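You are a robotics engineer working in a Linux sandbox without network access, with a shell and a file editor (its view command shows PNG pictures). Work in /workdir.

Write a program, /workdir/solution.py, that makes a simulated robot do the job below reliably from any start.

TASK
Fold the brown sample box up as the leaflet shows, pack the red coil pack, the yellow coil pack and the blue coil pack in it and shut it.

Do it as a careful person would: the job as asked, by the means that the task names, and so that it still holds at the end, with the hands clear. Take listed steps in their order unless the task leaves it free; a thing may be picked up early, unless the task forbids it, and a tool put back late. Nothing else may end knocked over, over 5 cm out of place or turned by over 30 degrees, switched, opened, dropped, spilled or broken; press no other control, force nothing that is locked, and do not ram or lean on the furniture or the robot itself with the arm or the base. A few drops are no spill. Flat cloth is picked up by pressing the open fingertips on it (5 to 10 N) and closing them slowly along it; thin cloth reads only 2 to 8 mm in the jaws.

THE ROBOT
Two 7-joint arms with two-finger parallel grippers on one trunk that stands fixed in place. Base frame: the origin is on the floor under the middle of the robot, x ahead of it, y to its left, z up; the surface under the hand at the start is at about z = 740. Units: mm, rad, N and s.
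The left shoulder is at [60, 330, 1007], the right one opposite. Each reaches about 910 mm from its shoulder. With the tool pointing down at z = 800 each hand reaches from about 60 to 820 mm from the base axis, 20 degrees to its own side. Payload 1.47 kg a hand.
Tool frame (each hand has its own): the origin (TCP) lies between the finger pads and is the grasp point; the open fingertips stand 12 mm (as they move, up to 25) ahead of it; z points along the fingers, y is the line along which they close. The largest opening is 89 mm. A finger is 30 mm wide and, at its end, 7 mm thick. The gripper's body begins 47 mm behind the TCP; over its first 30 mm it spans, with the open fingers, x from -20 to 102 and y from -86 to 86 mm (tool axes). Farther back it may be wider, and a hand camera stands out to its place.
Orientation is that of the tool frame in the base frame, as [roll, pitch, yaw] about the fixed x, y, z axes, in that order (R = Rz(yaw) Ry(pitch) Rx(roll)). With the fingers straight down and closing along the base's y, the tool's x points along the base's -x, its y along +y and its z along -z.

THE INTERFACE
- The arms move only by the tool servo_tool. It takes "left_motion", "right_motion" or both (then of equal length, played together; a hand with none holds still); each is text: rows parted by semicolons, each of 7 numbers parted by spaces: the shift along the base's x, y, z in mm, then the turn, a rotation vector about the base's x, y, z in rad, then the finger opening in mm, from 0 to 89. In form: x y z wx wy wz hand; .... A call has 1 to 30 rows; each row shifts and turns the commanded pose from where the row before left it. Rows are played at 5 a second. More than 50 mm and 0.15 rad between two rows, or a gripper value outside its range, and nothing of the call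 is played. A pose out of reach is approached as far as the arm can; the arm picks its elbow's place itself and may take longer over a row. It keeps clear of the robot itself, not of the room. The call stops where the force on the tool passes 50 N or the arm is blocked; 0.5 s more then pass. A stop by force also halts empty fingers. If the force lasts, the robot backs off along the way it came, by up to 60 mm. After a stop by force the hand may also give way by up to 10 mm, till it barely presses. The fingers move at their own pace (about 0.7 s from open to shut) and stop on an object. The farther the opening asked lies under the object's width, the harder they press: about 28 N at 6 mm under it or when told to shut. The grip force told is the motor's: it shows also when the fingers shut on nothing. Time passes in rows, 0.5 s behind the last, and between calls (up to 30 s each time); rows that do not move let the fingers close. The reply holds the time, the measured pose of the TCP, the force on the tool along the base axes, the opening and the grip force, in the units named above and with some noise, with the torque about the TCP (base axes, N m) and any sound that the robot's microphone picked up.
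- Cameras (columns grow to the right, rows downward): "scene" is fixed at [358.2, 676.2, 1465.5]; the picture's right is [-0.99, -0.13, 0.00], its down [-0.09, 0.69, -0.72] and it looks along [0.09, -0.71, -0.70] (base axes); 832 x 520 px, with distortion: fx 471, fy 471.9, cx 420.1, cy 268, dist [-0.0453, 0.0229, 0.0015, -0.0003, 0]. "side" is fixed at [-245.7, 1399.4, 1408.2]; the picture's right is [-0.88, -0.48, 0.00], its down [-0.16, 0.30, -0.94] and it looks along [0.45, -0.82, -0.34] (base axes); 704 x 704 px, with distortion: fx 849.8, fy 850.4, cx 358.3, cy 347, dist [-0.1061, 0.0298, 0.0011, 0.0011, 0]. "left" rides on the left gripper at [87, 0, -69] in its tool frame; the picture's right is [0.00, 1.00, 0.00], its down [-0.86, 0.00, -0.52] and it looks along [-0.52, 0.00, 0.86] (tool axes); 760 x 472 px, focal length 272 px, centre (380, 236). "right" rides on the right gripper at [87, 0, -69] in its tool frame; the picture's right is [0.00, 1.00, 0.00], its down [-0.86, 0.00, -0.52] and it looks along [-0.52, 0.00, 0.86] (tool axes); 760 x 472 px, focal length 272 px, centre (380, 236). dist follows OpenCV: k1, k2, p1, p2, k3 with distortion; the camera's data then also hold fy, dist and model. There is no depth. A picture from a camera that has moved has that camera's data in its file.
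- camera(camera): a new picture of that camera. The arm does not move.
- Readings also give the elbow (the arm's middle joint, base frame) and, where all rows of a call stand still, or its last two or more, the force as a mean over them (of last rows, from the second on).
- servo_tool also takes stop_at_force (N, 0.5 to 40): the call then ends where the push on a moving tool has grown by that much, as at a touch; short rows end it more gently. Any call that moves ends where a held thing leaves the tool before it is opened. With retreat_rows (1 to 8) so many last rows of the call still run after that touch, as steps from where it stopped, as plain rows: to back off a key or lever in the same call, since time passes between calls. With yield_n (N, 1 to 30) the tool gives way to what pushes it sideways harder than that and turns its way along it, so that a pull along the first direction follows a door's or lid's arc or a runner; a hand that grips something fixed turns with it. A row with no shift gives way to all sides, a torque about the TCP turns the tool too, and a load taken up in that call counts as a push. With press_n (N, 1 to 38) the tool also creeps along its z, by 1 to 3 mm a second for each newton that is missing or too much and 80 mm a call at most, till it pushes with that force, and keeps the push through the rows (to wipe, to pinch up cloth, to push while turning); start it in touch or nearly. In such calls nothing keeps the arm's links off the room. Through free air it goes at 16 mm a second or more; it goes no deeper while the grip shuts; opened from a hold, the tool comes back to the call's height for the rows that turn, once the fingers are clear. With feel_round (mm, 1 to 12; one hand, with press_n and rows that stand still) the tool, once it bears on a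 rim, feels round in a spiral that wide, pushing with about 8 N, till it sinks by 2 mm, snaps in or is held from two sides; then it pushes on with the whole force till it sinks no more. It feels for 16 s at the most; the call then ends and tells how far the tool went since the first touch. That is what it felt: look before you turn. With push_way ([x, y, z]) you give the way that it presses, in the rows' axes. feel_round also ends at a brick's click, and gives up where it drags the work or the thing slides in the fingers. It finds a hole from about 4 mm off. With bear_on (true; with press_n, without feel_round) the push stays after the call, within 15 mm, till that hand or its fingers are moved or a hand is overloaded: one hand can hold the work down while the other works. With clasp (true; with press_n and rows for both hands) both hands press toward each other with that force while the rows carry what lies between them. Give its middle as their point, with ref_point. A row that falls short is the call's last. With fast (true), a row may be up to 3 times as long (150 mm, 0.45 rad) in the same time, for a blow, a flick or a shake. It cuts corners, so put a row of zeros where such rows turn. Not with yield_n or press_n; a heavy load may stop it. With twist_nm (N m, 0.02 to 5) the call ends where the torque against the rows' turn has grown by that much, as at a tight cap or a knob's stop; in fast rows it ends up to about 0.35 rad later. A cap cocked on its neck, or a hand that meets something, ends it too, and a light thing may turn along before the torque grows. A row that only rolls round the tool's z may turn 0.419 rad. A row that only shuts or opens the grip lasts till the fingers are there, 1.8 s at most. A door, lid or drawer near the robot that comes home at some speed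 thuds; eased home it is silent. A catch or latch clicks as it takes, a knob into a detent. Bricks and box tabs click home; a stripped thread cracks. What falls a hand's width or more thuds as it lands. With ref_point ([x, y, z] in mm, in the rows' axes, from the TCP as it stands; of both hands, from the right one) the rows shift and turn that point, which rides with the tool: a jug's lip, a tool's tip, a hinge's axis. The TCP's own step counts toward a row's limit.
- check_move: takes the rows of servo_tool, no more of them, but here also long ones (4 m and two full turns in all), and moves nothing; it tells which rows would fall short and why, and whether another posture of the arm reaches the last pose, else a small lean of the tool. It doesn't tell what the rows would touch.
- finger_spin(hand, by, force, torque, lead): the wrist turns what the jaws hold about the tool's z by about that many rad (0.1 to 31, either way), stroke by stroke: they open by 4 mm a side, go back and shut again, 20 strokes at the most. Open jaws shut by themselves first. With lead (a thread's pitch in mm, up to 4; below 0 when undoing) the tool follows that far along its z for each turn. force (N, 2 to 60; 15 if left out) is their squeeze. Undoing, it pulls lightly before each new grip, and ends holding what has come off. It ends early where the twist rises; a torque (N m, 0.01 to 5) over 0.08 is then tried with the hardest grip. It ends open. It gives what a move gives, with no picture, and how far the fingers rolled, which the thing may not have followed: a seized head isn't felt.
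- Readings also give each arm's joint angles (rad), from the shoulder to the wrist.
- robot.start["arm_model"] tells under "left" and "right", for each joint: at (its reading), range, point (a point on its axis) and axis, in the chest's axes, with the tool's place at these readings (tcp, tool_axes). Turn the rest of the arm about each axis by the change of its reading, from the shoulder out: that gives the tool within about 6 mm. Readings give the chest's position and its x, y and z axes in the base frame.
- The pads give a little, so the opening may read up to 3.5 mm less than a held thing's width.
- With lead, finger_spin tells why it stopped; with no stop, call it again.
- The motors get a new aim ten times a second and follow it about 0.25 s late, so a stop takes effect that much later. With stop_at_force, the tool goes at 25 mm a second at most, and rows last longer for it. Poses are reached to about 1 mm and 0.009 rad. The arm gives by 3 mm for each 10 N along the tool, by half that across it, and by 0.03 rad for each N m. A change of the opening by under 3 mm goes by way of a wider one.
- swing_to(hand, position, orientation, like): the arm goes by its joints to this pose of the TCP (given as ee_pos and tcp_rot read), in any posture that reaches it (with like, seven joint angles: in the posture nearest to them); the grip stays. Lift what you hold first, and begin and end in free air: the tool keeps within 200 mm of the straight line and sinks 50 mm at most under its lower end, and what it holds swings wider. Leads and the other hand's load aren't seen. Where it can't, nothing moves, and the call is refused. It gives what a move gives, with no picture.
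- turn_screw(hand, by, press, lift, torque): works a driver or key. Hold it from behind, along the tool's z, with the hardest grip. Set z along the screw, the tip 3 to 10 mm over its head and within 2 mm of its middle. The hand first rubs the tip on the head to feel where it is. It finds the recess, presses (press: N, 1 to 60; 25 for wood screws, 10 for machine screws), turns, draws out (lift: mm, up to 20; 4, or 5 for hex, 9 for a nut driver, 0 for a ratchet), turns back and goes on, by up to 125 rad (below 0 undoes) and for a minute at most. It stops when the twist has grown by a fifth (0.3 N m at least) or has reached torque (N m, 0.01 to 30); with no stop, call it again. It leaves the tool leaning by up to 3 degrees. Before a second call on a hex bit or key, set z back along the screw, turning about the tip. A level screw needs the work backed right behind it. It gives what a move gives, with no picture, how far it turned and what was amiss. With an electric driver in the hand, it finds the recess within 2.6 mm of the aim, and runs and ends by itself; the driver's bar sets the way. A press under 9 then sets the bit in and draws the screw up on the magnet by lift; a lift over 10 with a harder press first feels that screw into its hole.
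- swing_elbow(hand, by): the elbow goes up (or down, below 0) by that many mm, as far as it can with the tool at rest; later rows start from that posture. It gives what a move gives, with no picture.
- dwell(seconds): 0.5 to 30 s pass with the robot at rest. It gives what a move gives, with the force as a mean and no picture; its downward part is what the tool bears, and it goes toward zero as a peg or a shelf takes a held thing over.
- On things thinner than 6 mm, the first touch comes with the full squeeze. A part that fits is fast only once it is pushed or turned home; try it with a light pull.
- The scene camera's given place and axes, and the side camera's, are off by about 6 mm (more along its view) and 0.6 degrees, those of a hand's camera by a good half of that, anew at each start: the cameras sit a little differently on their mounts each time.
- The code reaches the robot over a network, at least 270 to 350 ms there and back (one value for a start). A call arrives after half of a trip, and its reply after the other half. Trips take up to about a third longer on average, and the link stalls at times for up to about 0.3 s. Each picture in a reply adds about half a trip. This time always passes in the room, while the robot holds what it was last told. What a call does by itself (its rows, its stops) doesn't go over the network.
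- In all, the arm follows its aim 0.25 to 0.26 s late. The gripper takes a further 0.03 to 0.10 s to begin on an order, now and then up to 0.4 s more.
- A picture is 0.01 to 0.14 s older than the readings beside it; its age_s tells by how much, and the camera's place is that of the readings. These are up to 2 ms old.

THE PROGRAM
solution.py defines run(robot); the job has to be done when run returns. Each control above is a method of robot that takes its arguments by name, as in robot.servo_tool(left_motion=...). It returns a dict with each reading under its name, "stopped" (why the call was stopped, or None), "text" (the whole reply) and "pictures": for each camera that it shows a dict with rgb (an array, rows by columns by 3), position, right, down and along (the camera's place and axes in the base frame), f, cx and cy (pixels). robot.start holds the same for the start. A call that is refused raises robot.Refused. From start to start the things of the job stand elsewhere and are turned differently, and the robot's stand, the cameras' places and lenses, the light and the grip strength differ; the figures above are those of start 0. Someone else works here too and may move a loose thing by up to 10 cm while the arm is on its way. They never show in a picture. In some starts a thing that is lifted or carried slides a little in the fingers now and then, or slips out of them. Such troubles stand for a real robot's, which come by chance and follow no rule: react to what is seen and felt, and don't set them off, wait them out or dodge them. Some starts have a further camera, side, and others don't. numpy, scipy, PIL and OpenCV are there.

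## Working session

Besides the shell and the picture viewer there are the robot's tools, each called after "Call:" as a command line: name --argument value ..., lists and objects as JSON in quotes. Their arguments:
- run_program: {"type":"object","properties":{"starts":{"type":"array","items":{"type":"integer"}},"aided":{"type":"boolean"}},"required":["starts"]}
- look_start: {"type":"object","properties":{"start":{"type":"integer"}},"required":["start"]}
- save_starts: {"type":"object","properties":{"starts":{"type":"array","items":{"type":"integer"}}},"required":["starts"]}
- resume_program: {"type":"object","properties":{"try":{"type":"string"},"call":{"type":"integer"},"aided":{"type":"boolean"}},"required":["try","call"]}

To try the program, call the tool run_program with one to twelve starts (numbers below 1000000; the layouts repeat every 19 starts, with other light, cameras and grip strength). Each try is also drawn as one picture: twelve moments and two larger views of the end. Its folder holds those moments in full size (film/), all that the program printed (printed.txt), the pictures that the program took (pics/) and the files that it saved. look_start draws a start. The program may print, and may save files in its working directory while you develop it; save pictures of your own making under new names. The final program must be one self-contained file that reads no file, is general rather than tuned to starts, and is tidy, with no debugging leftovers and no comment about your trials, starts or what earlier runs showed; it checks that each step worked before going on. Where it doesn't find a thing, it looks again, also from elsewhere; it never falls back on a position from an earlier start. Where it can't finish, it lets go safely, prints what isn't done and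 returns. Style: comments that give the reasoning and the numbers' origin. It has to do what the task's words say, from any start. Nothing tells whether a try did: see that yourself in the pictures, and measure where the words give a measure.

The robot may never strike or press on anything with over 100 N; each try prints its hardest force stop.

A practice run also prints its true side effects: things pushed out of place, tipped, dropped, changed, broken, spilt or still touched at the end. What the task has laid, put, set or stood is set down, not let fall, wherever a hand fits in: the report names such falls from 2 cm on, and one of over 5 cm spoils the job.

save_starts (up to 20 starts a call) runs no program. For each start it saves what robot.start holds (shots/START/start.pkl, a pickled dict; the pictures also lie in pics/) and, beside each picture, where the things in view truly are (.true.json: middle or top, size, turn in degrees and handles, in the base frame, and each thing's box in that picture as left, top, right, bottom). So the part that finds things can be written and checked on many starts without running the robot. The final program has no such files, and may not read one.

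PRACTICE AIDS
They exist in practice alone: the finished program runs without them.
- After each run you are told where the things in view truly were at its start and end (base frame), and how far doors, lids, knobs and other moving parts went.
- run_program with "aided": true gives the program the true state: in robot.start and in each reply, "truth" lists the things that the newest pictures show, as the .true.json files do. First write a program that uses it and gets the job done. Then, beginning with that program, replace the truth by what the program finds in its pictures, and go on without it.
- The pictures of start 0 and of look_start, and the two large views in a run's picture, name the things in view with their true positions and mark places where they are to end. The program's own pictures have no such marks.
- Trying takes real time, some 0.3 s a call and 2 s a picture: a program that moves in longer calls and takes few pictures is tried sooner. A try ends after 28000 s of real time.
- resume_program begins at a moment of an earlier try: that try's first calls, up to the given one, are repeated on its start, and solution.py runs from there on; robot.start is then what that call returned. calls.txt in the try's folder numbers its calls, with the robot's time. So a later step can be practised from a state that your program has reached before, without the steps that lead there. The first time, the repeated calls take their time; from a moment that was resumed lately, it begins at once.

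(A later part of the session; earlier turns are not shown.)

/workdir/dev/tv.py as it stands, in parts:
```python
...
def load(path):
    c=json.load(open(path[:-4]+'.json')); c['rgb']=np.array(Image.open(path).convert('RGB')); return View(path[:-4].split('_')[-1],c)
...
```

```bash
cd /workdir && python3 dev/sum.py 031; for s in 9 16; do echo "## $s"; L=$(grep -n "does not go down" runs/031_start$s/log.txt | head -1 | cut -d: -f1); sed -n "$((L-17)),$((L+22))p" runs/031_start$s/log.txt | sed -E 's/\| (bw|fw|iw|lbe|lf)[^!]*//' | cut -c1-210; done; grep -h "PACK" runs/031_start24/log.txt runs/030_start5/log.txt | cut -c1-150
```

```text
== 031_start11 ['END t=952 fw=89 iw=92 lfe=90 llw=88 ls=90 lid=94 lf=86 rfe=90 rlw=88 rs=90 wt=87']
    rs22 rs87 rfe-11 ls21 ls90 lfe-31 rs87 rfe95(85) ls89 lfe88(85) iw12 fw12 iw16(11) fw43 fw90 lbe-31 rbe-11 rs91 rbe89(84) ls91 lbe86(83) floor36 rw23 rw86 lw21 lw89 flap-4 flap18 flap66 floor36 bw34 bw35 lid-1 bw35 bw49 lid30 bw88 lid90(94)
    weak looks: 
     182 turn_inner_wall_down stopped in row 3 (right hand): the held thing left the tool; the comma
     185 turn_inner_wall_down stopped in row 3 (right hand): the held thing left the tool; the comma
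     438 shut_lid stopped in row 3 (left hand): the held thing left the tool; the comman
== 031_start16 ['END t=907 bw=35 fw=89 iw=92 lfe=90 llw=88 lid=-1 lf=68 rfe=90 rlw=86 wt=87']
   FAILED the pack does not go down into the box
   FAILED the blue pack does not lie flat and still
   FAILED the blue pack does not lie flat and still
   FAILED the blue pack does not lie flat and still
    rs21 rs82 rfe-11 ls18 ls86 lfe-34 rs87 rfe88(85) ls93 lfe86 iw10 fw12 iw16(10) fw43(40) fw90 lbe-35 rbe-11 rs90 rbe89(85) ls91 lbe86 floor36 rw22 rw87 lw21 lw90 flap-4 flap18 flap70 floor36 bw34
    weak looks: 
     173 turn_inner_wall_down stopped in row 3 (right hand): the held thing left the tool; the comma
     383 put_in right hand out of reach, approached as far as the arm can: row 19 (row
     386 put_in right hand out of reach, approached as far as the arm can: row 1 (row 
     387 put_in right hand out of reach, approached as far as the arm can: row 2 (row 
     388 put_in right hand out of reach, approached as far as the arm can: row 1 (row 
     389 let_go right hand out of reach, approached as far as the arm can: row 5 (row 
     411 park right hand out of reach, approached as far as the arm can: row 1 (row 
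== 031_start24 ['END t=932 fw=89 iw=93 lfe=90 llw=88 ls=90 lid=94 lf=86 rfe=90 rs=90 wt=86']
    rs21 rs85 rfe-10 ls21 ls79 lfe-19 rs85 rfe93(85) ls88 lfe90(86) fw4 iw9 fw12 iw16(11) fw43(40) fw88 lbe-19 rbe-9 rs91 rbe86 ls91 lbe87(84) floor36 rw21 rw87 lw21 lw89 flap-3 flap19 flap65 floor36 bw34 bw34 lid-0 bw35 bw49 lid31 bw87 lid90(94)
    weak looks: 184r:89/18,-3.6,0.9
     169 turn_inner_wall_down stopped in row 3 (right hand): the held thing left the tool; the comma
     171 turn_inner_wall_down stopped in row 3 (right hand): the held thing left the tool; the comma
     173 turn_inner_wall_down stopped in row 3 (right hand): the held thing left the tool; the comma
     424 shut_lid stopped in row 3 (left hand): the held thing left the tool; the comman
== 031_start9 ['END t=829 bw=35 fw=89 iw=92 lbe=85 lfe=90 ls=90 lf=66 rbe=85 rfe=90 rs=89 wt=87']
   FAILED the pack does not go down into the box
   FAILED the yellow pack does not lie flat and still
   FAILED the yellow pack does not lie flat and still
   FAILED the yellow pack does not lie flat and still
    rs21 rs87 rfe-13 ls21 ls85 lfe-29 rs87 rfe90(85) ls90 lfe88 iw11 fw12 iw16(12) fw44 fw89 lbe-29 rbe-12 rs91 rbe86 ls90 lbe87(84) floor36 rw21 rw86 lw19 lw89 flap-4 flap19 flap68 floor36 bw34
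    weak looks: 
     174 turn_inner_wall_down stopped in row 3 (right hand): the held thing left the tool; the comma
     362 put_in right hand out of reach, approached as far as the arm can: row 17 (row
     365 put_in right hand out of reach, approached as far as the arm can: row 1 (row 
     366 put_in right hand out of reach, approached as far as the arm can: row 6 (row 
     367 put_in right hand out of reach, approached as far as the arm can: row 1 (row 
     371 let_go right hand out of reach, approached as far as the arm can: row 3 (row 
     373 park right hand out of reach, approached as far as the arm can: row 1 (row 
     374 seek_pack right hand out of reach, approached as far as the arm can: row 1 (row 
     377 pick right hand out of reach, approached as far as the arm can: row 2 (row 
     379 pick right hand out of reach, approached as far as the arm can: row 2 (row 
     381 pick right hand out of reach, approached as far as the arm can: row 2 (row 
     383 pick right hand out of reach, approached as far as the arm can: row 2 (row 
     385 pick right hand out of reach, approached as far as the arm can: row 2 (row 
     388 let_go right hand out of reach, approached as far as the arm can: row 2 (row 
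     390 park right hand out of reach, approached as far as the arm can: row 1 (row 
     391 seek_pack right hand out of reach, approached as far as the arm can: row 1 (row 
     394 pick right hand out of reach, approached as far as the arm can: row 2 (row 
     396 pick right hand out of reach, approached as far as the arm can: row 2 (row 
     398 pick right hand out of reach, approached as far as the arm can: row 2 (row 
     400 pick right hand out of reach, approached as far as the arm can: row 2 (row 
     402 pick right hand out of reach, approached as far as the arm can: row 2 (row 
     405 let_go right hand out of reach, approached as far as the arm can: row 1 (row 
     407 park right hand out of reach, approached as far as the arm can: row 1 (row 
     408 seek_pack right hand out of reach, approached as far as the arm can: row 1 (row 
     411 pick right hand out of reach, approached as far as the arm can: row 2 (row 
     413 pick right hand out of reach, approached as far as the arm can: row 2 (row 
     415 pick right hand out of reach, approached as far as the arm can: row 2 (row 
     417 pick right hand out of reach, approached as far as the arm can: row 2 (row 
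     419 pick right hand out of reach, approached as far as the arm can: row 2 (row 
     422 let_go right hand out of reach, approached as far as the arm can: row 2 (row 
     424 park right hand out of reach, approached as far as the arm can: row 1 (row 
## 9
LOOK 351 t737 r (461.4 155.1 0.5) (136, 0) err u0.5 v2.2 yaw0.5  
PACK 351 right red (509 163 91) local [48.  8.] base 3 w34 m1.2 ([509.0, 161.0, 754.0], 91.0, 0)
  352 t743 seek_pack:1240 r(13.4,-436.0,280.4) F(-0.7,-0.2,-0.7) o88 
PACK 353 right yellow (600 -152 212) local [ 136. -309.] base 6 w34 m2.2 ([600.0, -154.0, 757.0], -148.0, 0)
PACK 354 scene yellow (598 -153 210) local [ 133. -309.] base 3 w34 m12.0 ([600.0, -154.0, 757.0], -148.0, 0)
  355 t747 pick:1263 r(134.5,-309.5,127.7) F(-0.1,0.5,0.4) o70 
PACK 356 right yellow (599 -154 212) local [ 135. -311.] base 6 w34 m0.6 ([600.0, -154.0, 757.0], -148.0, 0)
  357 t749 pick:1273 r(133.6,-310.0,43.0) F(0.1,-0.5,0.2) o46 
  358 t751 pick:1273 r(135.4,-310.7,42.5) F(-0.3,-0.7,-0.2) o46 
  359 t752 pick:1273 r(134.2,-310.8,42.5) F(-0.1,-0.3,0.4) o46 
  360 t754 pick:1275 r(134.7,-310.8,19.9) F(-0.3,0.3,0.5) o46 
  361 t756 pick:1277 r(134.7,-310.9,18.7) F(0.8,-0.3,-0.2) o34 
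  362 t760 put_in:1294 r(24.1,-53.0,84.3) F(-0.4,0.5,-0.1) o34 ! right hand out of reach, approached as far as the arm can: row 17 (row 17: joint 1 at its end (1 is at the sho
LOOK 364 t760 lr (461.7 154.4 0.6) (338, 1) err u0.7 v1.5 yaw0.6  
  365 t763 put_in:1297 r(23.7,-52.4,83.9) F(0.9,-1.2,-0.4) o34 ! right hand out of reach, approached as far as the arm can: row 1 (row 1: joint 1 at its end (1 is at the shoul
  366 t766 put_in:1299 r(25.2,-50.2,76.0) F(0.8,0.3,-0.5) o34 ! right hand out of reach, approached as far as the arm can: row 6 (row 6: joint 1 at its end (1 is at the shoul
  367 t766 put_in:1302 r(24.7,-49.5,75.8) F(-0.6,-0.1,0.1) o34 ! right hand out of reach, approached as far as the arm can: row 1 (row 1: joint 1 at its end (1 is at the shoul
FAILED the pack does not go down into the box
  368 t768 let_go:866 r(24.8,-49.4,64.5) F(-0.2,0.6,0.5) o34 ! stopped in row 4 (right hand): the force on the tool changed by as much as was asked; the commanded pose now l
  369 t771 let_go:874 l(-1.9,399.3,340.3) F(-0.2,0.8,-0.2) o39 
  370 t773 let_go:871 r(24.8,-49.4,65.8) F(0.0,1.2,-0.3) o46 
  371 t774 let_go:874 r(26.1,-51.1,103.7) F(-0.3,0.6,-0.7) o46 ! right hand out of reach, approached as far as the arm can: row 3 (row 3: joint 1 at its end (1 is at the shoul
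  372 t776 park:860 l(-0.0,401.0,281.1) F(-0.2,0.2,0.2) o39 
  373 t777 park:860 r(27.4,-52.5,116.2) F(0.3,-0.2,-0.4) o46 ! right hand out of reach, approached as far as the arm can: row 1 (row 1: joint 1 at its end (1 is at the shoul
  374 t778 seek_pack:1240 r(28.0,-53.1,127.7) F(-0.3,0.2,-0.2) o40 ! right hand out of reach, approached as far as the arm can: row 1 (row 1: joint 1 at its end (1 is at the shoul
PACK 375 right yellow (479 120 127) local [ 17. -35.] base 3 w34 m5.8 ([479.0, 113.0, 779.0], 124.0, 28)
PACK 376 scene yellow (511 23 90) local [  48. -132.] base 3 w34 m36.5 ([479.0, 113.0, 779.0], 124.0, 28)
  377 t781 pick:1263 r(28.0,-53.0,133.1) F(0.7,-0.4,0.1) o70 ! right hand out of reach, approached as far as the arm can: row 2 (row 2: joint 1 at its end (1 is at the shoul
PACK 378 right yellow (479 120 127) local [ 17. -35.] base 3 w34 m5.8 ([479.0, 113.0, 779.0], 124.0, 28)
  379 t783 pick:1263 r(27.1,-52.1,133.2) F(-0.3,0.1,-0.2) o70 ! right hand out of reach, approached as far as the arm can: row 2 (row 2: joint 1 at its end (1 is at the shoul
PACK 380 right yellow (479 119 127) local [ 17. -35.] base 3 w34 m5.8 ([479.0, 113.0, 779.0], 124.0, 28)
  381 t784 pick:1263 r(27.0,-52.3,132.5) F(-0.1,-0.3,-0.6) o70 ! right hand out of reach, approached as far as the arm can: row 2 (row 2: joint 1 at its end (1 is at the shoul
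PACK 382 right yellow (479 119 127) local [ 17. -35.] base 3 w34 m5.8 ([479.0, 113.0, 779.0], 124.0, 28)
  383 t786 pick:1263 r(27.1,-52.2,132.9) F(-0.7,-0.6,0.5) o70 ! right hand out of reach, approached as far as the arm can: row 2 (row 2: joint 1 at its end (1 is at the shoul
PACK 384 right yellow (479 119 127) local [ 17. -35.] base 3 w34 m5.9 ([479.0, 113.0, 779.0], 124.0, 28)
  385 t788 pick:1263 r(27.0,-52.1,131.9) F(0.0,0.5,-0.5) o70 ! right hand out of reach, approached as far as the arm can: row 2 (row 2: joint 1 at its end (1 is at the shoul
PACK 386 right yellow (479 119 126) local [ 17. -36.] base 3 w34 m5.8 ([479.0, 113.0, 779.0], 124.0, 28)
FAILED the yellow pack does not lie flat and still
  387 t790 let_go:874 l(0.2,401.0,339.6) F(-0.1,0.4,-0.2) o39 
  388 t792 let_go:874 r(27.2,-53.1,147.2) F(0.0,0.3,0.5) o70 ! right hand out of reach, approached as far as the arm can: row 2 (row 2: joint 1 at its end (1 is at the shoul
## 16
LOOK 372 t786 r (420.9 154.4 0.3) (186, 0) err u0.7 v0.4 yaw0.3  
PACK 372 right yellow (422 157 90) local [1. 3.] base 3 w34 m1.3 ([422.0, 157.0, 754.0], 90.0, 0)
  373 t792 seek_pack:1240 r(57.7,-436.5,281.3) F(0.1,-0.8,0.1) o89 
PACK 374 right blue (471 -243 160) local [  48. -397.] base 6 w34 m1.5 ([471.0, -242.0, 757.0], 160.0, 0)
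PACK 375 scene blue (471 -246 160) local [  49. -401.] base 6 w34 m4.8 ([471.0, -242.0, 757.0], 160.0, 0)
  376 t796 pick:1263 r(48.8,-397.6,126.5) F(-0.1,1.0,-0.4) o70 
PACK 377 right blue (470 -241 160) local [  48. -396.] base 6 w34 m0.9 ([471.0, -242.0, 757.0], 160.0, 0)
  378 t798 pick:1273 r(47.6,-397.2,43.3) F(-0.6,-0.2,-0.2) o46 
  379 t800 pick:1273 r(47.1,-396.6,41.3) F(-0.5,0.5,-0.3) o46 
  380 t801 pick:1273 r(48.0,-395.1,41.4) F(-0.2,0.1,-0.1) o46 
  381 t803 pick:1275 r(47.5,-395.1,20.4) F(-0.2,0.3,-0.5) o46 
  382 t805 pick:1277 r(47.6,-395.2,19.4) F(0.8,0.8,2.6) o34 
  383 t810 put_in:1294 r(-37.2,-30.3,82.3) F(-0.5,0.1,-1.0) o34 ! right hand out of reach, approached as far as the arm can: row 19 (row 19: joint 1, 7 at its end (1 is at the 
LOOK 385 t810 lr (421.0 154.2 0.3) (282, 3) err u0.7 v0.3 yaw0.3  
  386 t813 put_in:1297 r(-37.7,-30.4,82.2) F(0.4,-1.6,-0.9) o34 ! right hand out of reach, approached as far as the arm can: row 1 (row 1: joint 1, 7 at its end (1 is at the sh
  387 t814 put_in:1299 r(-38.4,-30.1,80.2) F(0.2,0.2,-1.2) o34 ! right hand out of reach, approached as far as the arm can: row 2 (row 2: joint 1, 7 at its end (1 is at the sh
  388 t816 put_in:1302 r(-38.3,-29.9,80.2) F(-0.5,-0.3,-0.6) o34 ! right hand out of reach, approached as far as the arm can: row 1 (row 1: joint 1, 7 at its end (1 is at the sh
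FAILED the pack does not go down into the box
  389 t817 let_go:866 r(-37.8,-31.2,65.3) F(0.1,-0.5,0.1) o34 ! right hand out of reach, approached as far as the arm can: row 5 (row 5: joint 1, 7 at its end (1 is at the sh
  390 t819 let_go:874 l(-1.7,400.1,339.4) F(-0.5,-0.7,0.1) o40 
  391 t821 let_go:871 r(-37.8,-31.2,66.6) F(-0.1,0.2,0.0) o46 
  392 t823 let_go:874 r(-37.4,-33.1,127.8) F(0.1,-0.1,-0.4) o46 
  393 t825 park:860 l(1.6,399.9,281.0) F(0.6,-0.6,0.4) o40 
  394 t828 park:860 r(1.0,-361.2,278.9) F(0.6,-0.3,0.2) o41 
  395 t830 seek_pack:1240 r(55.0,-435.1,278.8) F(0.5,-0.4,-0.1) o88 
PACK 396 right blue (371 121 85) local [-51. -32.] base 3 w34 m28.3 ([382.0, 124.0, 777.0], 97.0, 26)
PACK 397 scene blue (387 75 109) local [-34. -79.] base 6 w34 m8.7 ([382.0, 124.0, 777.0], 97.0, 26)
  398 t836 pick:1263 r(-34.2,-77.5,125.4) F(-0.3,-0.4,0.8) o70 
PACK 399 right blue (380 120 95) local [-41. -34.] base 3 w34 m13.9 ([382.0, 124.0, 777.0], 97.0, 26)
  400 t838 pick:1263 r(-39.4,-32.8,123.8) F(-0.4,0.0,-0.4) o70 
PACK 401 right blue (384 121 97) local [-37. -33.] base 3 w34 m6.9 ([382.0, 124.0, 777.0], 97.0, 26)
  402 t840 pick:1263 r(-35.7,-32.3,123.7) F(-0.8,0.1,0.3) o70 
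PACK 403 right blue (383 122 96) local [-38. -32.] base 3 w34 m6.8 ([382.0, 124.0, 777.0], 97.0, 26)
  404 t843 pick:1263 r(-36.7,-32.3,123.8) F(0.1,0.7,-0.3) o70 
PACK 405 right blue (383 121 97) local [-38. -33.] base 3 w34 m6.9 ([382.0, 124.0, 777.0], 97.0, 26)
  406 t845 pick:1263 r(-36.7,-32.3,123.8) F(-1.3,1.2,-0.8) o70 
PACK 407 right blue (383 121 97) local [-38. -33.] base 3 w34 m6.9 ([382.0, 124.0, 777.0], 97.0, 26)
FAILED the blue pack does not lie flat and still
  408 t848 let_go:874 l(0.7,399.8,341.1) F(0.5,-1.1,-0.4) o40 
  409 t850 let_go:874 r(-36.7,-31.4,183.8) F(-0.3,0.2,-0.2) o70 
PACK 333 right red (479 -190 220) local [  21. -344.] base 6 w34 m2.3 ([481.0, -190.0, 757.0], 39.0, 0)
PACK 334 scene red (478 -188 229) local [  20. -343.] base 3 w34 m9.7 ([481.0, -190.0, 757.0], 39.0, 0)
PACK 336 right red (481 -188 219) local [  23. -343.] base 6 w34 m0.8 ([481.0, -190.0, 757.0], 39.0, 0)
PACK 350 right red (503 158 90) local [45.  4.] base 3 w34 m1.4 ([505.0, 158.0, 754.0], 90.0, 0)
PACK 352 right yellow (441 -139 210) local [ -17. -294.] base 6 w34 m9.4 ([442.0, -137.0, 757.0], 34.0, 0)
PACK 353 scene yellow (440 -144 220) local [ -18. -298.] base 6 w34 m10.0 ([442.0, -137.0, 757.0], 34.0, 0)
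PACK 355 right yellow (439 -139 214) local [ -18. -293.] base 6 w34 m0.8 ([442.0, -137.0, 757.0], 34.0, 0)
PACK 369 right yellow (456 155 89) local [-3.  0.] base 3 w34 m1.1 ([457.0, 155.0, 754.0], -91.0, 0)
PACK 371 right blue (406 -78 220) local [ -52. -233.] base 6 w34 m15.6 ([402.0, -84.0, 757.0], 38.0, 0)
PACK 372 scene blue (400 -86 220) local [ -58. -240.] base 6 w34 m4.1 ([402.0, -84.0, 757.0], 38.0, 0)
PACK 374 right blue (400 -86 218) local [ -58. -240.] base 6 w34 m0.2 ([402.0, -84.0, 757.0], 38.0, 0)
PACK 388 right blue (408 155 90) local [-50.  -0.] base 3 w34 m1.6 ([410.0, 154.0, 754.0], -90.0, 0)
PACK 535 right red (479 -190 220) local [  17. -339.] base 6 w34 m2.1 ([481.0, -190.0, 757.0], 40.0, 0)
PACK 536 scene red None ([481.0, -190.0, 757.0], 40.0, 0)
PACK 538 right red (482 -189 220) local [  20. -338.] base 6 w34 m0.9 ([481.0, -190.0, 757.0], 40.0, 0)
PACK 552 right red (508 153 90) local [46.  3.] base 3 w34 m1.6 ([508.0, 153.0, 754.0], 90.0, 0)
PACK 554 right yellow (443 -146 200) local [ -18. -296.] base 6 w34 m9.1 ([440.0, -137.0, 757.0], 35.0, 0)
PACK 555 scene yellow None ([440.0, -137.0, 757.0], 35.0, 0)
PACK 557 right yellow (438 -139 215) local [ -23. -289.] base 6 w34 m0.9 ([440.0, -137.0, 757.0], 35.0, 0)
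PACK 571 right yellow (461 152 90) local [-1.  1.] base 3 w34 m1.4 ([462.0, 152.0, 754.0], -90.0, 0)
PACK 573 right blue (413 -93 240) local [ -49. -243.] base 6 w34 m12.4 ([401.0, -85.0, 757.0], 38.0, 0)
PACK 574 scene blue (401 -91 210) local [ -60. -241.] base 6 w34 m9.3 ([401.0, -85.0, 757.0], 38.0, 0)
PACK 576 right blue (399 -86 219) local [ -62. -237.] base 6 w34 m0.5 ([401.0, -85.0, 757.0], 38.0, 0)
PACK 589 right blue (413 152 90) local [-48.   2.] base 3 w34 m2.2 ([414.0, 153.0, 754.0], -90.0, 0)
```

```bash
cd /workdir && ls runs/031_start9 | grep -v box_ | head -20; tail -3 runs/031_start9/calls.txt; python3 - <<'EOF'
import pickle,numpy as np,glob
np.set_printoptions(precision=2,suppress=True,linewidth=150)
s=pickle.load(open('/workdir/shots/0/start.pkl','rb'))
m=s['arm_model']['right']
print(m if not isinstance(m,dict) else {k:v for k,v in m.items() if k!='joints'})
for j in m['joints']: print(j)
print([j['range'] for j in s['arm_model']['left']['joints']])
for k in range(19):
    s=pickle.load(open('/workdir/shots/%d/start.pkl'%k,'rb')); print(k,np.array(s['left_joint angles']),np.array(s['right_joint angles']))
EOF
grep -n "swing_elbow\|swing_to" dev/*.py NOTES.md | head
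```

```text
calls.txt
film
film.png
log.txt
pics
printed.txt
room.png
solution.py
table.png
422 826.9 s servo_tool
423 828.3 s servo_tool
424 829.3 s servo_tool
{'at': [-1.24442, -0.46356, 0.76672, 2.15042, 0.32428, 1.34792, 2.53369], 'range': [[-3.05433, 3.05433], [-2.02458, 2.05949], [-3.05433, 3.05433], [-0.05236, 3.15905], [-3.05433, 3.05433], [-1.65806, 3.10669], [-3.05433, 3.05433]], 'point': [[60.0, -330.0, 0.0], [60.0, -330.0, 0.0], [18.0, -205.9, 262.1], [63.3, -226.2, 279.0], [365.1, -405.8, 275.1], [365.1, -405.8, 275.1], [427.6, -449.2, 178.2]], 'axis': [[0.0, 0.0, 1.0], [0.9472, 0.3206, 0.0], [-0.1434, 0.4236, 0.8944], [0.4832, 0.8187, -0.3102], [0.8011, -0.5564, -0.2205], [0.5706, 0.8213, 0.0005], [0.0007, 0.0001, -1.0]], 'slides': [False, False, False, False, False, False, False], 'tcp': [427.7, -449.2, 28.4], 'tool_axes': [[-1.0, -0.0008, -0.0007], [-0.0008, 1.0, 0.0001], [0.0007, 0.0001, -1.0]]}Traceback (most recent call last):
  File "<stdin>", line 6, in <module>
KeyError: 'joints'
```

View /workdir/runs/031_start9/film.png

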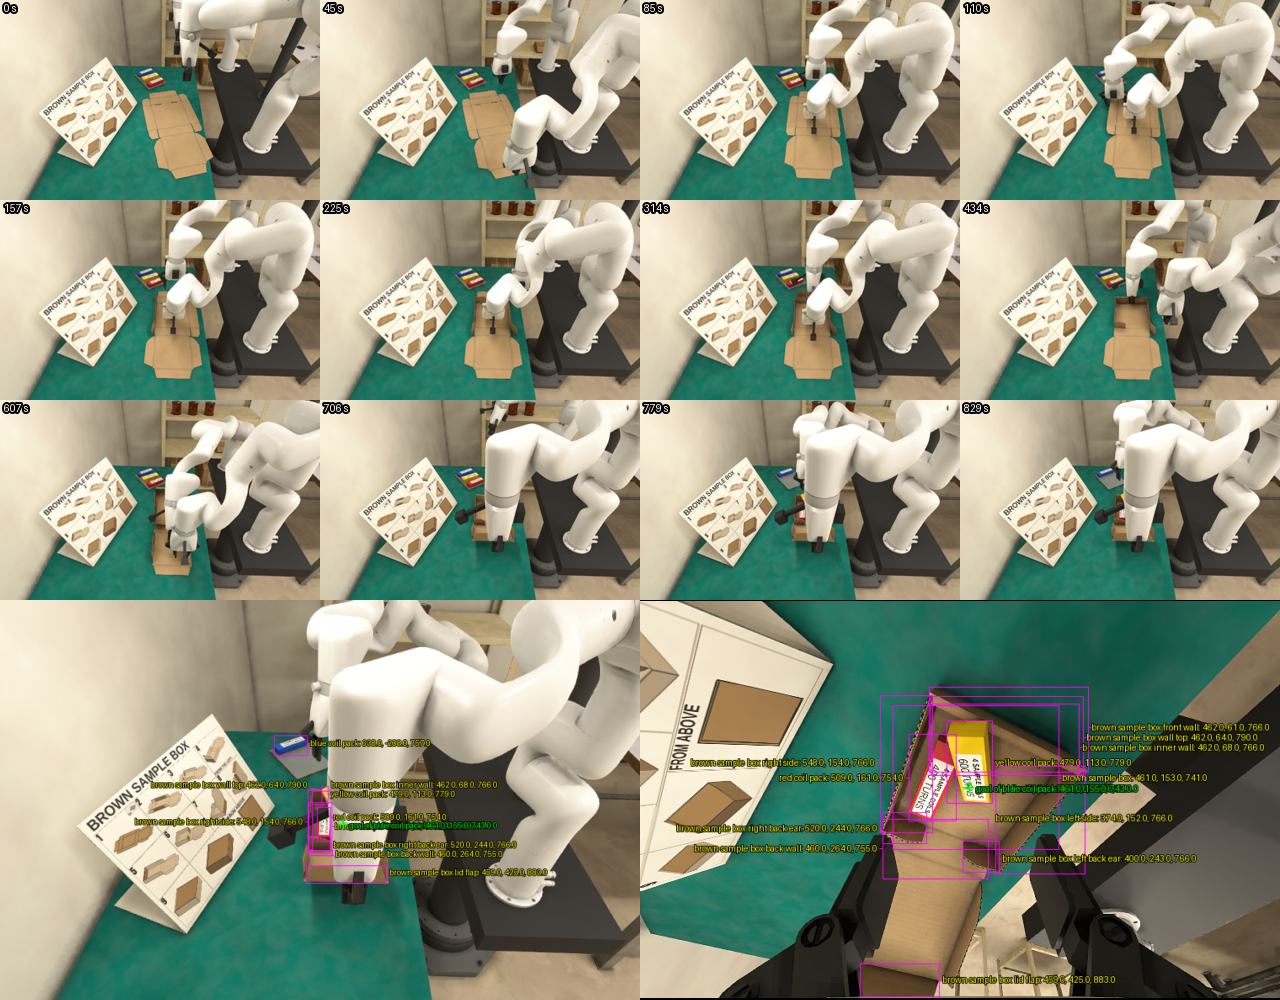

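```bash
cd /workdir && ls && wc -l src/*.py dev/*.py && cat mk.sh && cat src/10_box.py
```

```text
__pycache__
dev
last.sh
lay.py
mk.sh
pics
rect.py
runs
shots
show.sh
solution.py
src
start0
   111 src/10_box.py
   310 src/20_vision.py
   131 src/30_arms.py
    74 src/40_plan.py
   805 src/50_job.py
    13 dev/cal.py
    16 dev/collect.py
    15 dev/drag.py
     8 dev/e0.py
    22 dev/e1.py
     9 dev/e2.py
     4 dev/e3.py
    37 dev/e4.py
    85 dev/e5.py
    63 dev/e6.py
    19 dev/e7.py
    31 dev/e9.py
     8 dev/ed.py
    33 dev/front.py
    70 dev/harness.py
    65 dev/late.py
   147 dev/lib.py
    22 dev/ov.py
    52 dev/roll.py
    21 dev/sum.py
     8 dev/t1.py
    31 dev/t2.py
    38 dev/t3.py
    16 dev/t4.py
    14 dev/tv.py
    11 dev/viz.py
  2289 total
#!/bin/bash
# ./mk.sh [harness files]: src/*.py + extras -> solution.py
cd /workdir; cat src/*.py "$@" > solution.py; python3 -m py_compile solution.py; wc -l solution.py
"""Fold the sample box as its leaflet shows, pack the three coil packs in it and shut it.

The leaflet's steps: 2 sides up, 3 front ears in, 4 front wall up, 5 inner wall rolled over
until its tabs are in their slots, 6 back ears in, 7 back wall up, 8 wings and flap of the lid
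folded, 9 lid shut with wings and flap inside.

The box is followed with a model of its hinged panels, whose outline is fitted to the edges
between brown card and green table in the pictures. Units are mm, degrees, N and s.
"""
import cv2
import numpy as np
from scipy.optimize import least_squares
from scipy.spatial.transform import Rotation

X, Y, Z = np.eye(3)
HANDS = ('left', 'right')
TABLE = 740.0


class Failed(Exception):
    """A step could not be done; the text says why."""


def turn(axis, degrees):
    """Rotation matrix about a unit axis."""
    return cv2.Rodrigues(np.radians(degrees) * np.asarray(axis, float))[0]


def cos(degrees):
    return np.cos(np.radians(degrees))


def sin(degrees):
    return np.sin(np.radians(degrees))


# ---------------------------------------------------------------------------------------------
# The box. Its frame has the origin on the table under the middle of the floor, u toward the
# right side and v toward the lid. All sizes are measured on the flat blank.

CARD = 3.0                                    # thickness; the creases turn about its middle
SIDE_U, WING_U, EAR_V = 86.5, 82.2, 88.1
FRONT_V, TOP_V, INNER_V, INNER_END, TAB_END = -91.6, -139.6, -146.5, -192.1, -195.1
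BACK_V, LID_V, FLAP_V, FLAP_END = 91.7, 139.1, 312.1, 350.6
SIDE_END, WING_END, FRONT_EAR_END, BACK_EAR_END = 134.0, 121.4, -148.0, 142.3
SIGN = {'left': -1, 'right': 1}


def panel_table():
    """name: (parent, point on the crease, direction away from the crease, convex outline)."""
    def across(half):
        return half + [(-u, v) for u, v in half[::-1]]

    # Floor and back wall both turn about the back crease, so that either may lie on the table.
    panels = {
        'floor': (None, (0, BACK_V), -Y, across([(SIDE_U, FRONT_V), (SIDE_U, BACK_V)])),
        'front wall': ('floor', (0, FRONT_V), -Y, across([(87, FRONT_V), (87, TOP_V)])),
        'wall top': ('front wall', (0, TOP_V), -Y, across([(87, TOP_V), (87, INNER_V)])),
        'inner wall': ('wall top', (0, INNER_V), -Y, across([(83, INNER_V), (80.5, INNER_END)])),
        'back wall': (None, (0, BACK_V), Y, across([(86, BACK_V), (86, LID_V)])),
        'lid': ('back wall', (0, LID_V), Y, across([(WING_U, LID_V), (WING_U, FLAP_V)])),
        'flap': ('lid', (0, FLAP_V), Y, across([(76, FLAP_V), (65, FLAP_END)])),
    }
    for side, s in SIGN.items():
        outlines = {
            'side': [(SIDE_U, -EAR_V), (SIDE_END, -EAR_V), (SIDE_END, EAR_V), (SIDE_U, EAR_V)],
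            'front ear': [(89, -EAR_V), (132, -EAR_V), (132, -127.5), (122, FRONT_EAR_END),
                          (89, FRONT_EAR_END)],
            'back ear': [(89, EAR_V), (132, EAR_V), (132, 122), (122, BACK_EAR_END),
                         (89, BACK_EAR_END)],
            'wing': [(WING_U, 145), (90, 148), (100, 155), (110, 168), (WING_END, 188),
                     (WING_END, 289), (WING_U, 303.5)],
            'tab': [(30, INNER_END), (63, INNER_END), (63, TAB_END), (30, TAB_END)],
        }
        creases = {
            'side': ('floor', (s * SIDE_U, 0), s * X),
            'front ear': (side + ' side', (0, -EAR_V), -Y),
            'back ear': (side + ' side', (0, EAR_V), Y),
            'wing': ('lid', (s * WING_U, 0), s * X),
            'tab': ('inner wall', (0, INNER_END), -Y),
        }
        for part, outline in outlines.items():
            panels[side + ' ' + part] = (*creases[part], [(s * u, v) for u, v in outline])
    return panels


PANELS = panel_table()
CORNERS = [np.array([(u, v, z) for z in (0, CARD) for u, v in panel[3]], float)
           for panel in PANELS.values()]
PLACE = ('x', 'y', 'yaw')


def panel_frames(state):
    """For each panel, the rotation and shift from the flat blank's coordinates to the base's.

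    A state holds the box's place, its creases' angles, the cameras' errors and the table's map."""
    frames = {None: (turn(Z, state['yaw']), np.array([state['x'], state['y'], TABLE]))}
    for name, (parent, (u, v), out, _) in PANELS.items():
        R, t = frames[parent]
        crease = np.array([u, v, CARD / 2])
        fold = turn((out[1], -out[0], 0), state[name])
        frames[name] = (R @ fold, t + R @ (crease - fold @ crease))
    return frames


def box_corners(state):
    """The corners of all panels in the base frame, one array a panel."""
    frames = panel_frames(state)
    return [corners @ frames[name][0].T + frames[name][1] for name, corners in zip(PANELS, CORNERS)]
```

```bash
cd /workdir && cat src/30_arms.py && cat dev/harness.py
```

```text
# ---------------------------------------------------------------------------------------------
# Moving. A pose is (x, y, z of the TCP, yaw, lean toward x, lean toward y, opening): the yaw is
# the side that the hand's camera is on, and the lean is the wrist's away from the vertical.

OPEN = 89.0
SHOULDER = {'left': np.array([60.0, 330.0]), 'right': np.array([60.0, -330.0])}


def tips_ahead(opening):
    """The fingers swing on 55 mm links: their tips are 12 mm ahead of the TCP open, 25 mm shut."""
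    return np.sqrt(55.0 ** 2 - (opening / 2 - 9.0) ** 2) - 30.0


def tool_axes(attitude):
    yaw, lean_x, lean_y = attitude
    return turn((-lean_y, lean_x, 0), 1) @ turn(Z, yaw) @ np.diag([1.0, -1.0, -1.0])


def bearing(hand, point):
    """The direction from a shoulder to a point; the wrist turns 178 degrees either way from it."""
    x, y = point[:2] - SHOULDER[hand]
    return np.degrees(np.arctan2(y, x))


class Arms:
    """Moves both hands through poses, and keeps their newest readings and the clicks heard."""

    def __init__(self, robot):
        self.robot, self.reading, self.clicks, self.aim = robot, robot.start, 0, {}
        self.offset = dict.fromkeys(HANDS, np.zeros(3))     # of each arm's readings from the truth
        for hand in HANDS:
            wrist = -SIGN[hand] * np.degrees(self.reading[hand + '_joint angles'][6])
            yaw = bearing(hand, self.tcp(hand)) + wrist
            self.aim[hand] = np.array([0, 0, 0, yaw, 0, 0, OPEN])
            self.sync(hand)

    def tcp(self, hand):
        return self.reading[hand + '_ee_pos'] + self.offset[hand]

    def axes(self, hand):
        return Rotation.from_euler('xyz', self.reading[hand + '_tcp_rot']).as_matrix()

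    def force(self, hand):
        return np.array(self.reading[hand + '_contact_force'], float)

    def opening(self, hand):
        return float(self.reading[hand + '_opening'])

    def sync(self, hand):
        """Take the measured pose as the one that the next rows start from."""
        axes, old = self.axes(hand), self.aim[hand]
        lean = -axes[:2, 2] * np.degrees(1 / np.sinc(np.arccos(np.clip(-axes[2, 2], -1, 1)) / np.pi))
        x = turn((lean[1], -lean[0], 0), 1) @ axes[:, 0]
        yaw = old[3] + (np.degrees(np.arctan2(x[1], x[0])) - old[3] + 180) % 360 - 180
        self.aim[hand] = np.r_[self.tcp(hand), yaw, lean, old[6]]

    def note(self, reply):
        self.reading = reply
        heard = [line for line in reply['text'].splitlines() if line.startswith('heard')]
        self.clicks += ''.join(heard).count('click')

    def wait(self, seconds):
        self.note(self.robot.dwell(seconds=seconds))

    def move(self, step=40.0, settle=0, carry=False, **named):
        """Move through the poses given as left= and right=, by at most `step` mm a row, and then
        stand for `settle` rows. Other arguments go to servo_tool. Tells whether it was stopped."""
        ways = {hand: np.atleast_2d(named.pop(hand)) for hand in HANDS if hand in named}
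        track = {hand: [self.aim[hand]] for hand in ways}
        for i in range(max(map(len, ways.values()))):
            goals = {hand: way[min(i, len(way) - 1)] for hand, way in ways.items()}
            changes = [goals[hand] - track[hand][-1] for hand in ways]
            count = int(max(max(np.linalg.norm(d[:3]) / step, (abs(d[3]) + np.hypot(*d[4:6])) / 7.5)
                            for d in changes) + 0.999) or 1
            for hand, change in zip(ways, changes):
                track[hand] += [goals[hand] - np.r_[change[:6], 0] * (1 - j / count)
                                for j in range(1, count + 1)]
        track = {hand: poses + poses[-1:] * settle for hand, poses in track.items()}
        done, total = 0, len(next(iter(track.values()))) - 1
        while done < total:
            chunk = {hand: poses[done:done + 31] for hand, poses in track.items()}
            self.note(self.robot.servo_tool(
                **{hand + '_motion': self.rows(poses) for hand, poses in chunk.items()}, **named))
            text, stopped = self.reading['text'], self.reading['stopped']
            for hand in ways:
                self.aim[hand] = chunk[hand][-1]
                if stopped or 'press_n' in named or 'out of reach' in text:
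                    self.sync(hand)
            if stopped and 'held thing left' in text and not carry and not named:
                # Card that springs away from between the fingers is no loss: go on.
                row = done + int(text.split('stopped in row ')[1].split()[0])
                return self.move(step=45, **{h: track[h][min(row, total):] for h in ways})
            if stopped and 'passed its limit' in text:
                raise Failed('the hand ran against something')
            if stopped:
                return True
            done += 30
        return False

    @staticmethod
    def rows(poses):
        rows = []
        for a, b in zip(poses, poses[1:]):
            twist = Rotation.from_matrix(tool_axes(b[3:6]) @ tool_axes(a[3:6]).T).as_rotvec()
            rows.append(' '.join('%.5f' % value for value in np.r_[b[:3] - a[:3], twist, b[6]]))
        return ';'.join(rows)

    def place(self, step=40.0, **ways):
        """Move through free air, then take out what is left of the servo's error."""
        self.move(step=step, settle=2, **ways)
        goals = {hand: np.atleast_2d(way)[-1] for hand, way in ways.items()}
        for _ in range(2):
            for hand in goals:
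                self.sync(hand)
            if self.off(goals) < 0.5:
                return
            self.move(step=10, settle=2, **goals)
        if self.off(goals) > 4:
            raise Failed('the hand cannot reach its place')

    def off(self, goals):
        return max(np.linalg.norm(self.tcp(hand) - goal[:3]) for hand, goal in goals.items())

    def shifted(self, hand, by=(0, 0, 0), opening=None):
        aim = self.aim[hand]
        return np.r_[aim[:3] + by, aim[3:6], aim[6] if opening is None else opening]

    def grip(self, hand, opening):
        self.move(settle=3, **{hand: self.shifted(hand, opening=opening)})




# ================= development harness (not part of the final program)
import sys, time, traceback, pickle
_log = open('log.txt', 'w')
_T = {}
def _w(*a):
    print(*a, file=_log, flush=True)
def _short(k): return ''.join(w[0] for w in k.split()) if ' ' in k else k
class _Spy:
    def __init__(s, robot):
        s.r = robot; s.start = robot.start; s.Refused = robot.Refused; s.n = 0; s.t = 0; s.job = None; s.see(robot.start)
    def see(s, r):
        s.t = r.get('t', s.t)
        for t in r.get('truth', []) or []:
            _T[t['name'].replace('brown sample box', 'box').replace('box ', '')] = dict(t, n=s.n)
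    def ang(s):
        return ' '.join('%s=%.0f' % (_short(k), t['now']) for k, t in sorted(_T.items()) if 'now' in t and t['n'] == s.n and abs(t['now']) > 0.6)
    def __getattr__(s, name):
        def call(**kw):
            r = getattr(s.r, name)(**kw); s.n += 1; s.see(r)
            if name != 'camera':
                f = sys._getframe(1); st = []
                while f and len(st) < 2:
                    if f.f_code.co_name not in ('move', 'wait', 'place', 'grip', 'carry'): st.append('%s:%d' % (f.f_code.co_name, f.f_lineno))
                    f = f.f_back
                j = s.job; old = j.arms.reading; j.arms.reading = r; out = ''
                for h in HANDS:
                    if h + '_motion' in kw or (name == 'dwell' and j.tip(h)[2] < 200):
                        out += '%s(%.1f,%.1f,%.1f) F(%.1f,%.1f,%.1f) o%.0f ' % (h[0], *j.tip(h), *(turn(Z, -j.box['yaw']) @ j.arms.force(h)), j.arms.opening(h))
                j.arms.reading = old
                extra = [l for l in r['text'].split('\n') if not l.startswith(('left_', 'right_', 'chest', 't:', 'left joints', 'right joints', 'stops so far'))]
                _w('  %d t%.0f %s %s| %s %s' % (s.n, s.t, st[0], out, s.ang(), ('! ' + ' | '.join(extra)[:110]) if extra else ''))
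            return r
        return call
def _place_error(job, spy):
    M = {'back wall': (0, 91.7), 'front wall': (0, -91.6), 'left side': (-86.5, 0), 'right side': (86.5, 0), 'lid': (0, 139.1), 'flap': (0, 312.1)}
    F = panel_frames(job.box); e = []
    for k, m in M.items():
        k2 = 'lid flap' if k == 'flap' else k
        if k2 in _T and _T[k2]['n'] == spy.n:
            e.append(turn(Z, -job.box['yaw']) @ (F[k][0] @ (*m, 1.5) + F[k][1] - _T[k2]['pivot']))
    return 'err u%.1f v%.1f yaw%.1f' % (*np.mean(e, 0)[:2], job.box['yaw'] - _T['box']['yaw']) if e else ''
_run = run
def run(robot):
    spy = _Spy(robot)
    init, look, survey = Job.__init__, Job.look, Job.survey
    def _init(j, r): spy.job = j; init(j, r)
    def _look(j, cameras, creases=()):
        try: views = look(j, cameras, creases)
        except Failed: _w('LOOK FAILED', spy.n, spy.ang()); pickle.dump({k: v for k, v in j.box.items() if k != 'table'}, open('box_%03d.pkl' % spy.n, 'wb')); raise
        _w('LOOK %d t%.0f %s (%.1f %.1f %.1f) %s %s %s | %s' % (spy.n, spy.t, ''.join(v.camera[0] for v in views), *j.place, agreement(j.box, views), _place_error(j, spy), ' '.join('%s=%.1f' % (_short(k), j.box[k]) for k in creases), spy.ang()))
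        pickle.dump({k: v for k, v in j.box.items() if k != 'table'}, open('box_%03d.pkl' % spy.n, 'wb'))
        return views
    def _survey(j):
        survey(j); _w('SURVEY', np.round(j.place, 1), _place_error(j, spy), *[np.round(j.box[c], 2) for c in CAMERA_SPREAD], 'workable', is_workable(j.place, j.room), work_place(j.room))
        pickle.dump({k: v for k, v in j.box.items() if k != 'table'}, open('box_%03d.pkl' % spy.n, 'wb')); cv2.imwrite('table.png', j.box['table'] * 255); cv2.imwrite('room.png', np.clip(128 + 4 * j.room, 0, 255).astype(np.uint8))
    Job.__init__, Job.look, Job.survey = _init, _look, _survey
    global find_pack
    fp = find_pack
    def find_pack(state, view, colour):
        p = fp(state, view, colour); t = _T.get(colour + ' coil pack')
        _w('PACK', spy.n, view.camera, colour, p and '(%.0f %.0f %.0f) local %s base %.0f w%.0f m%.1f' % (*p['middle'][:2], p['yaw'], np.round(spy.job.local(p['middle'])[:2]), p['base'], p['width'], p['misfit']), t and (t['centre'], t.get('yaw'), t.get('tilt')))
        return p
    fi = Failed.__init__
    def _fi(s, *a): _w('FAILED', *a); fi(s, *a)
    Failed.__init__ = _fi
    try: _run(spy)
    except Exception: traceback.print_exc(file=_log); _log.flush(); raise
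    print('t=%.0f' % spy.t, spy.ang()); _w('END t=%.0f' % spy.t, spy.ang())
```

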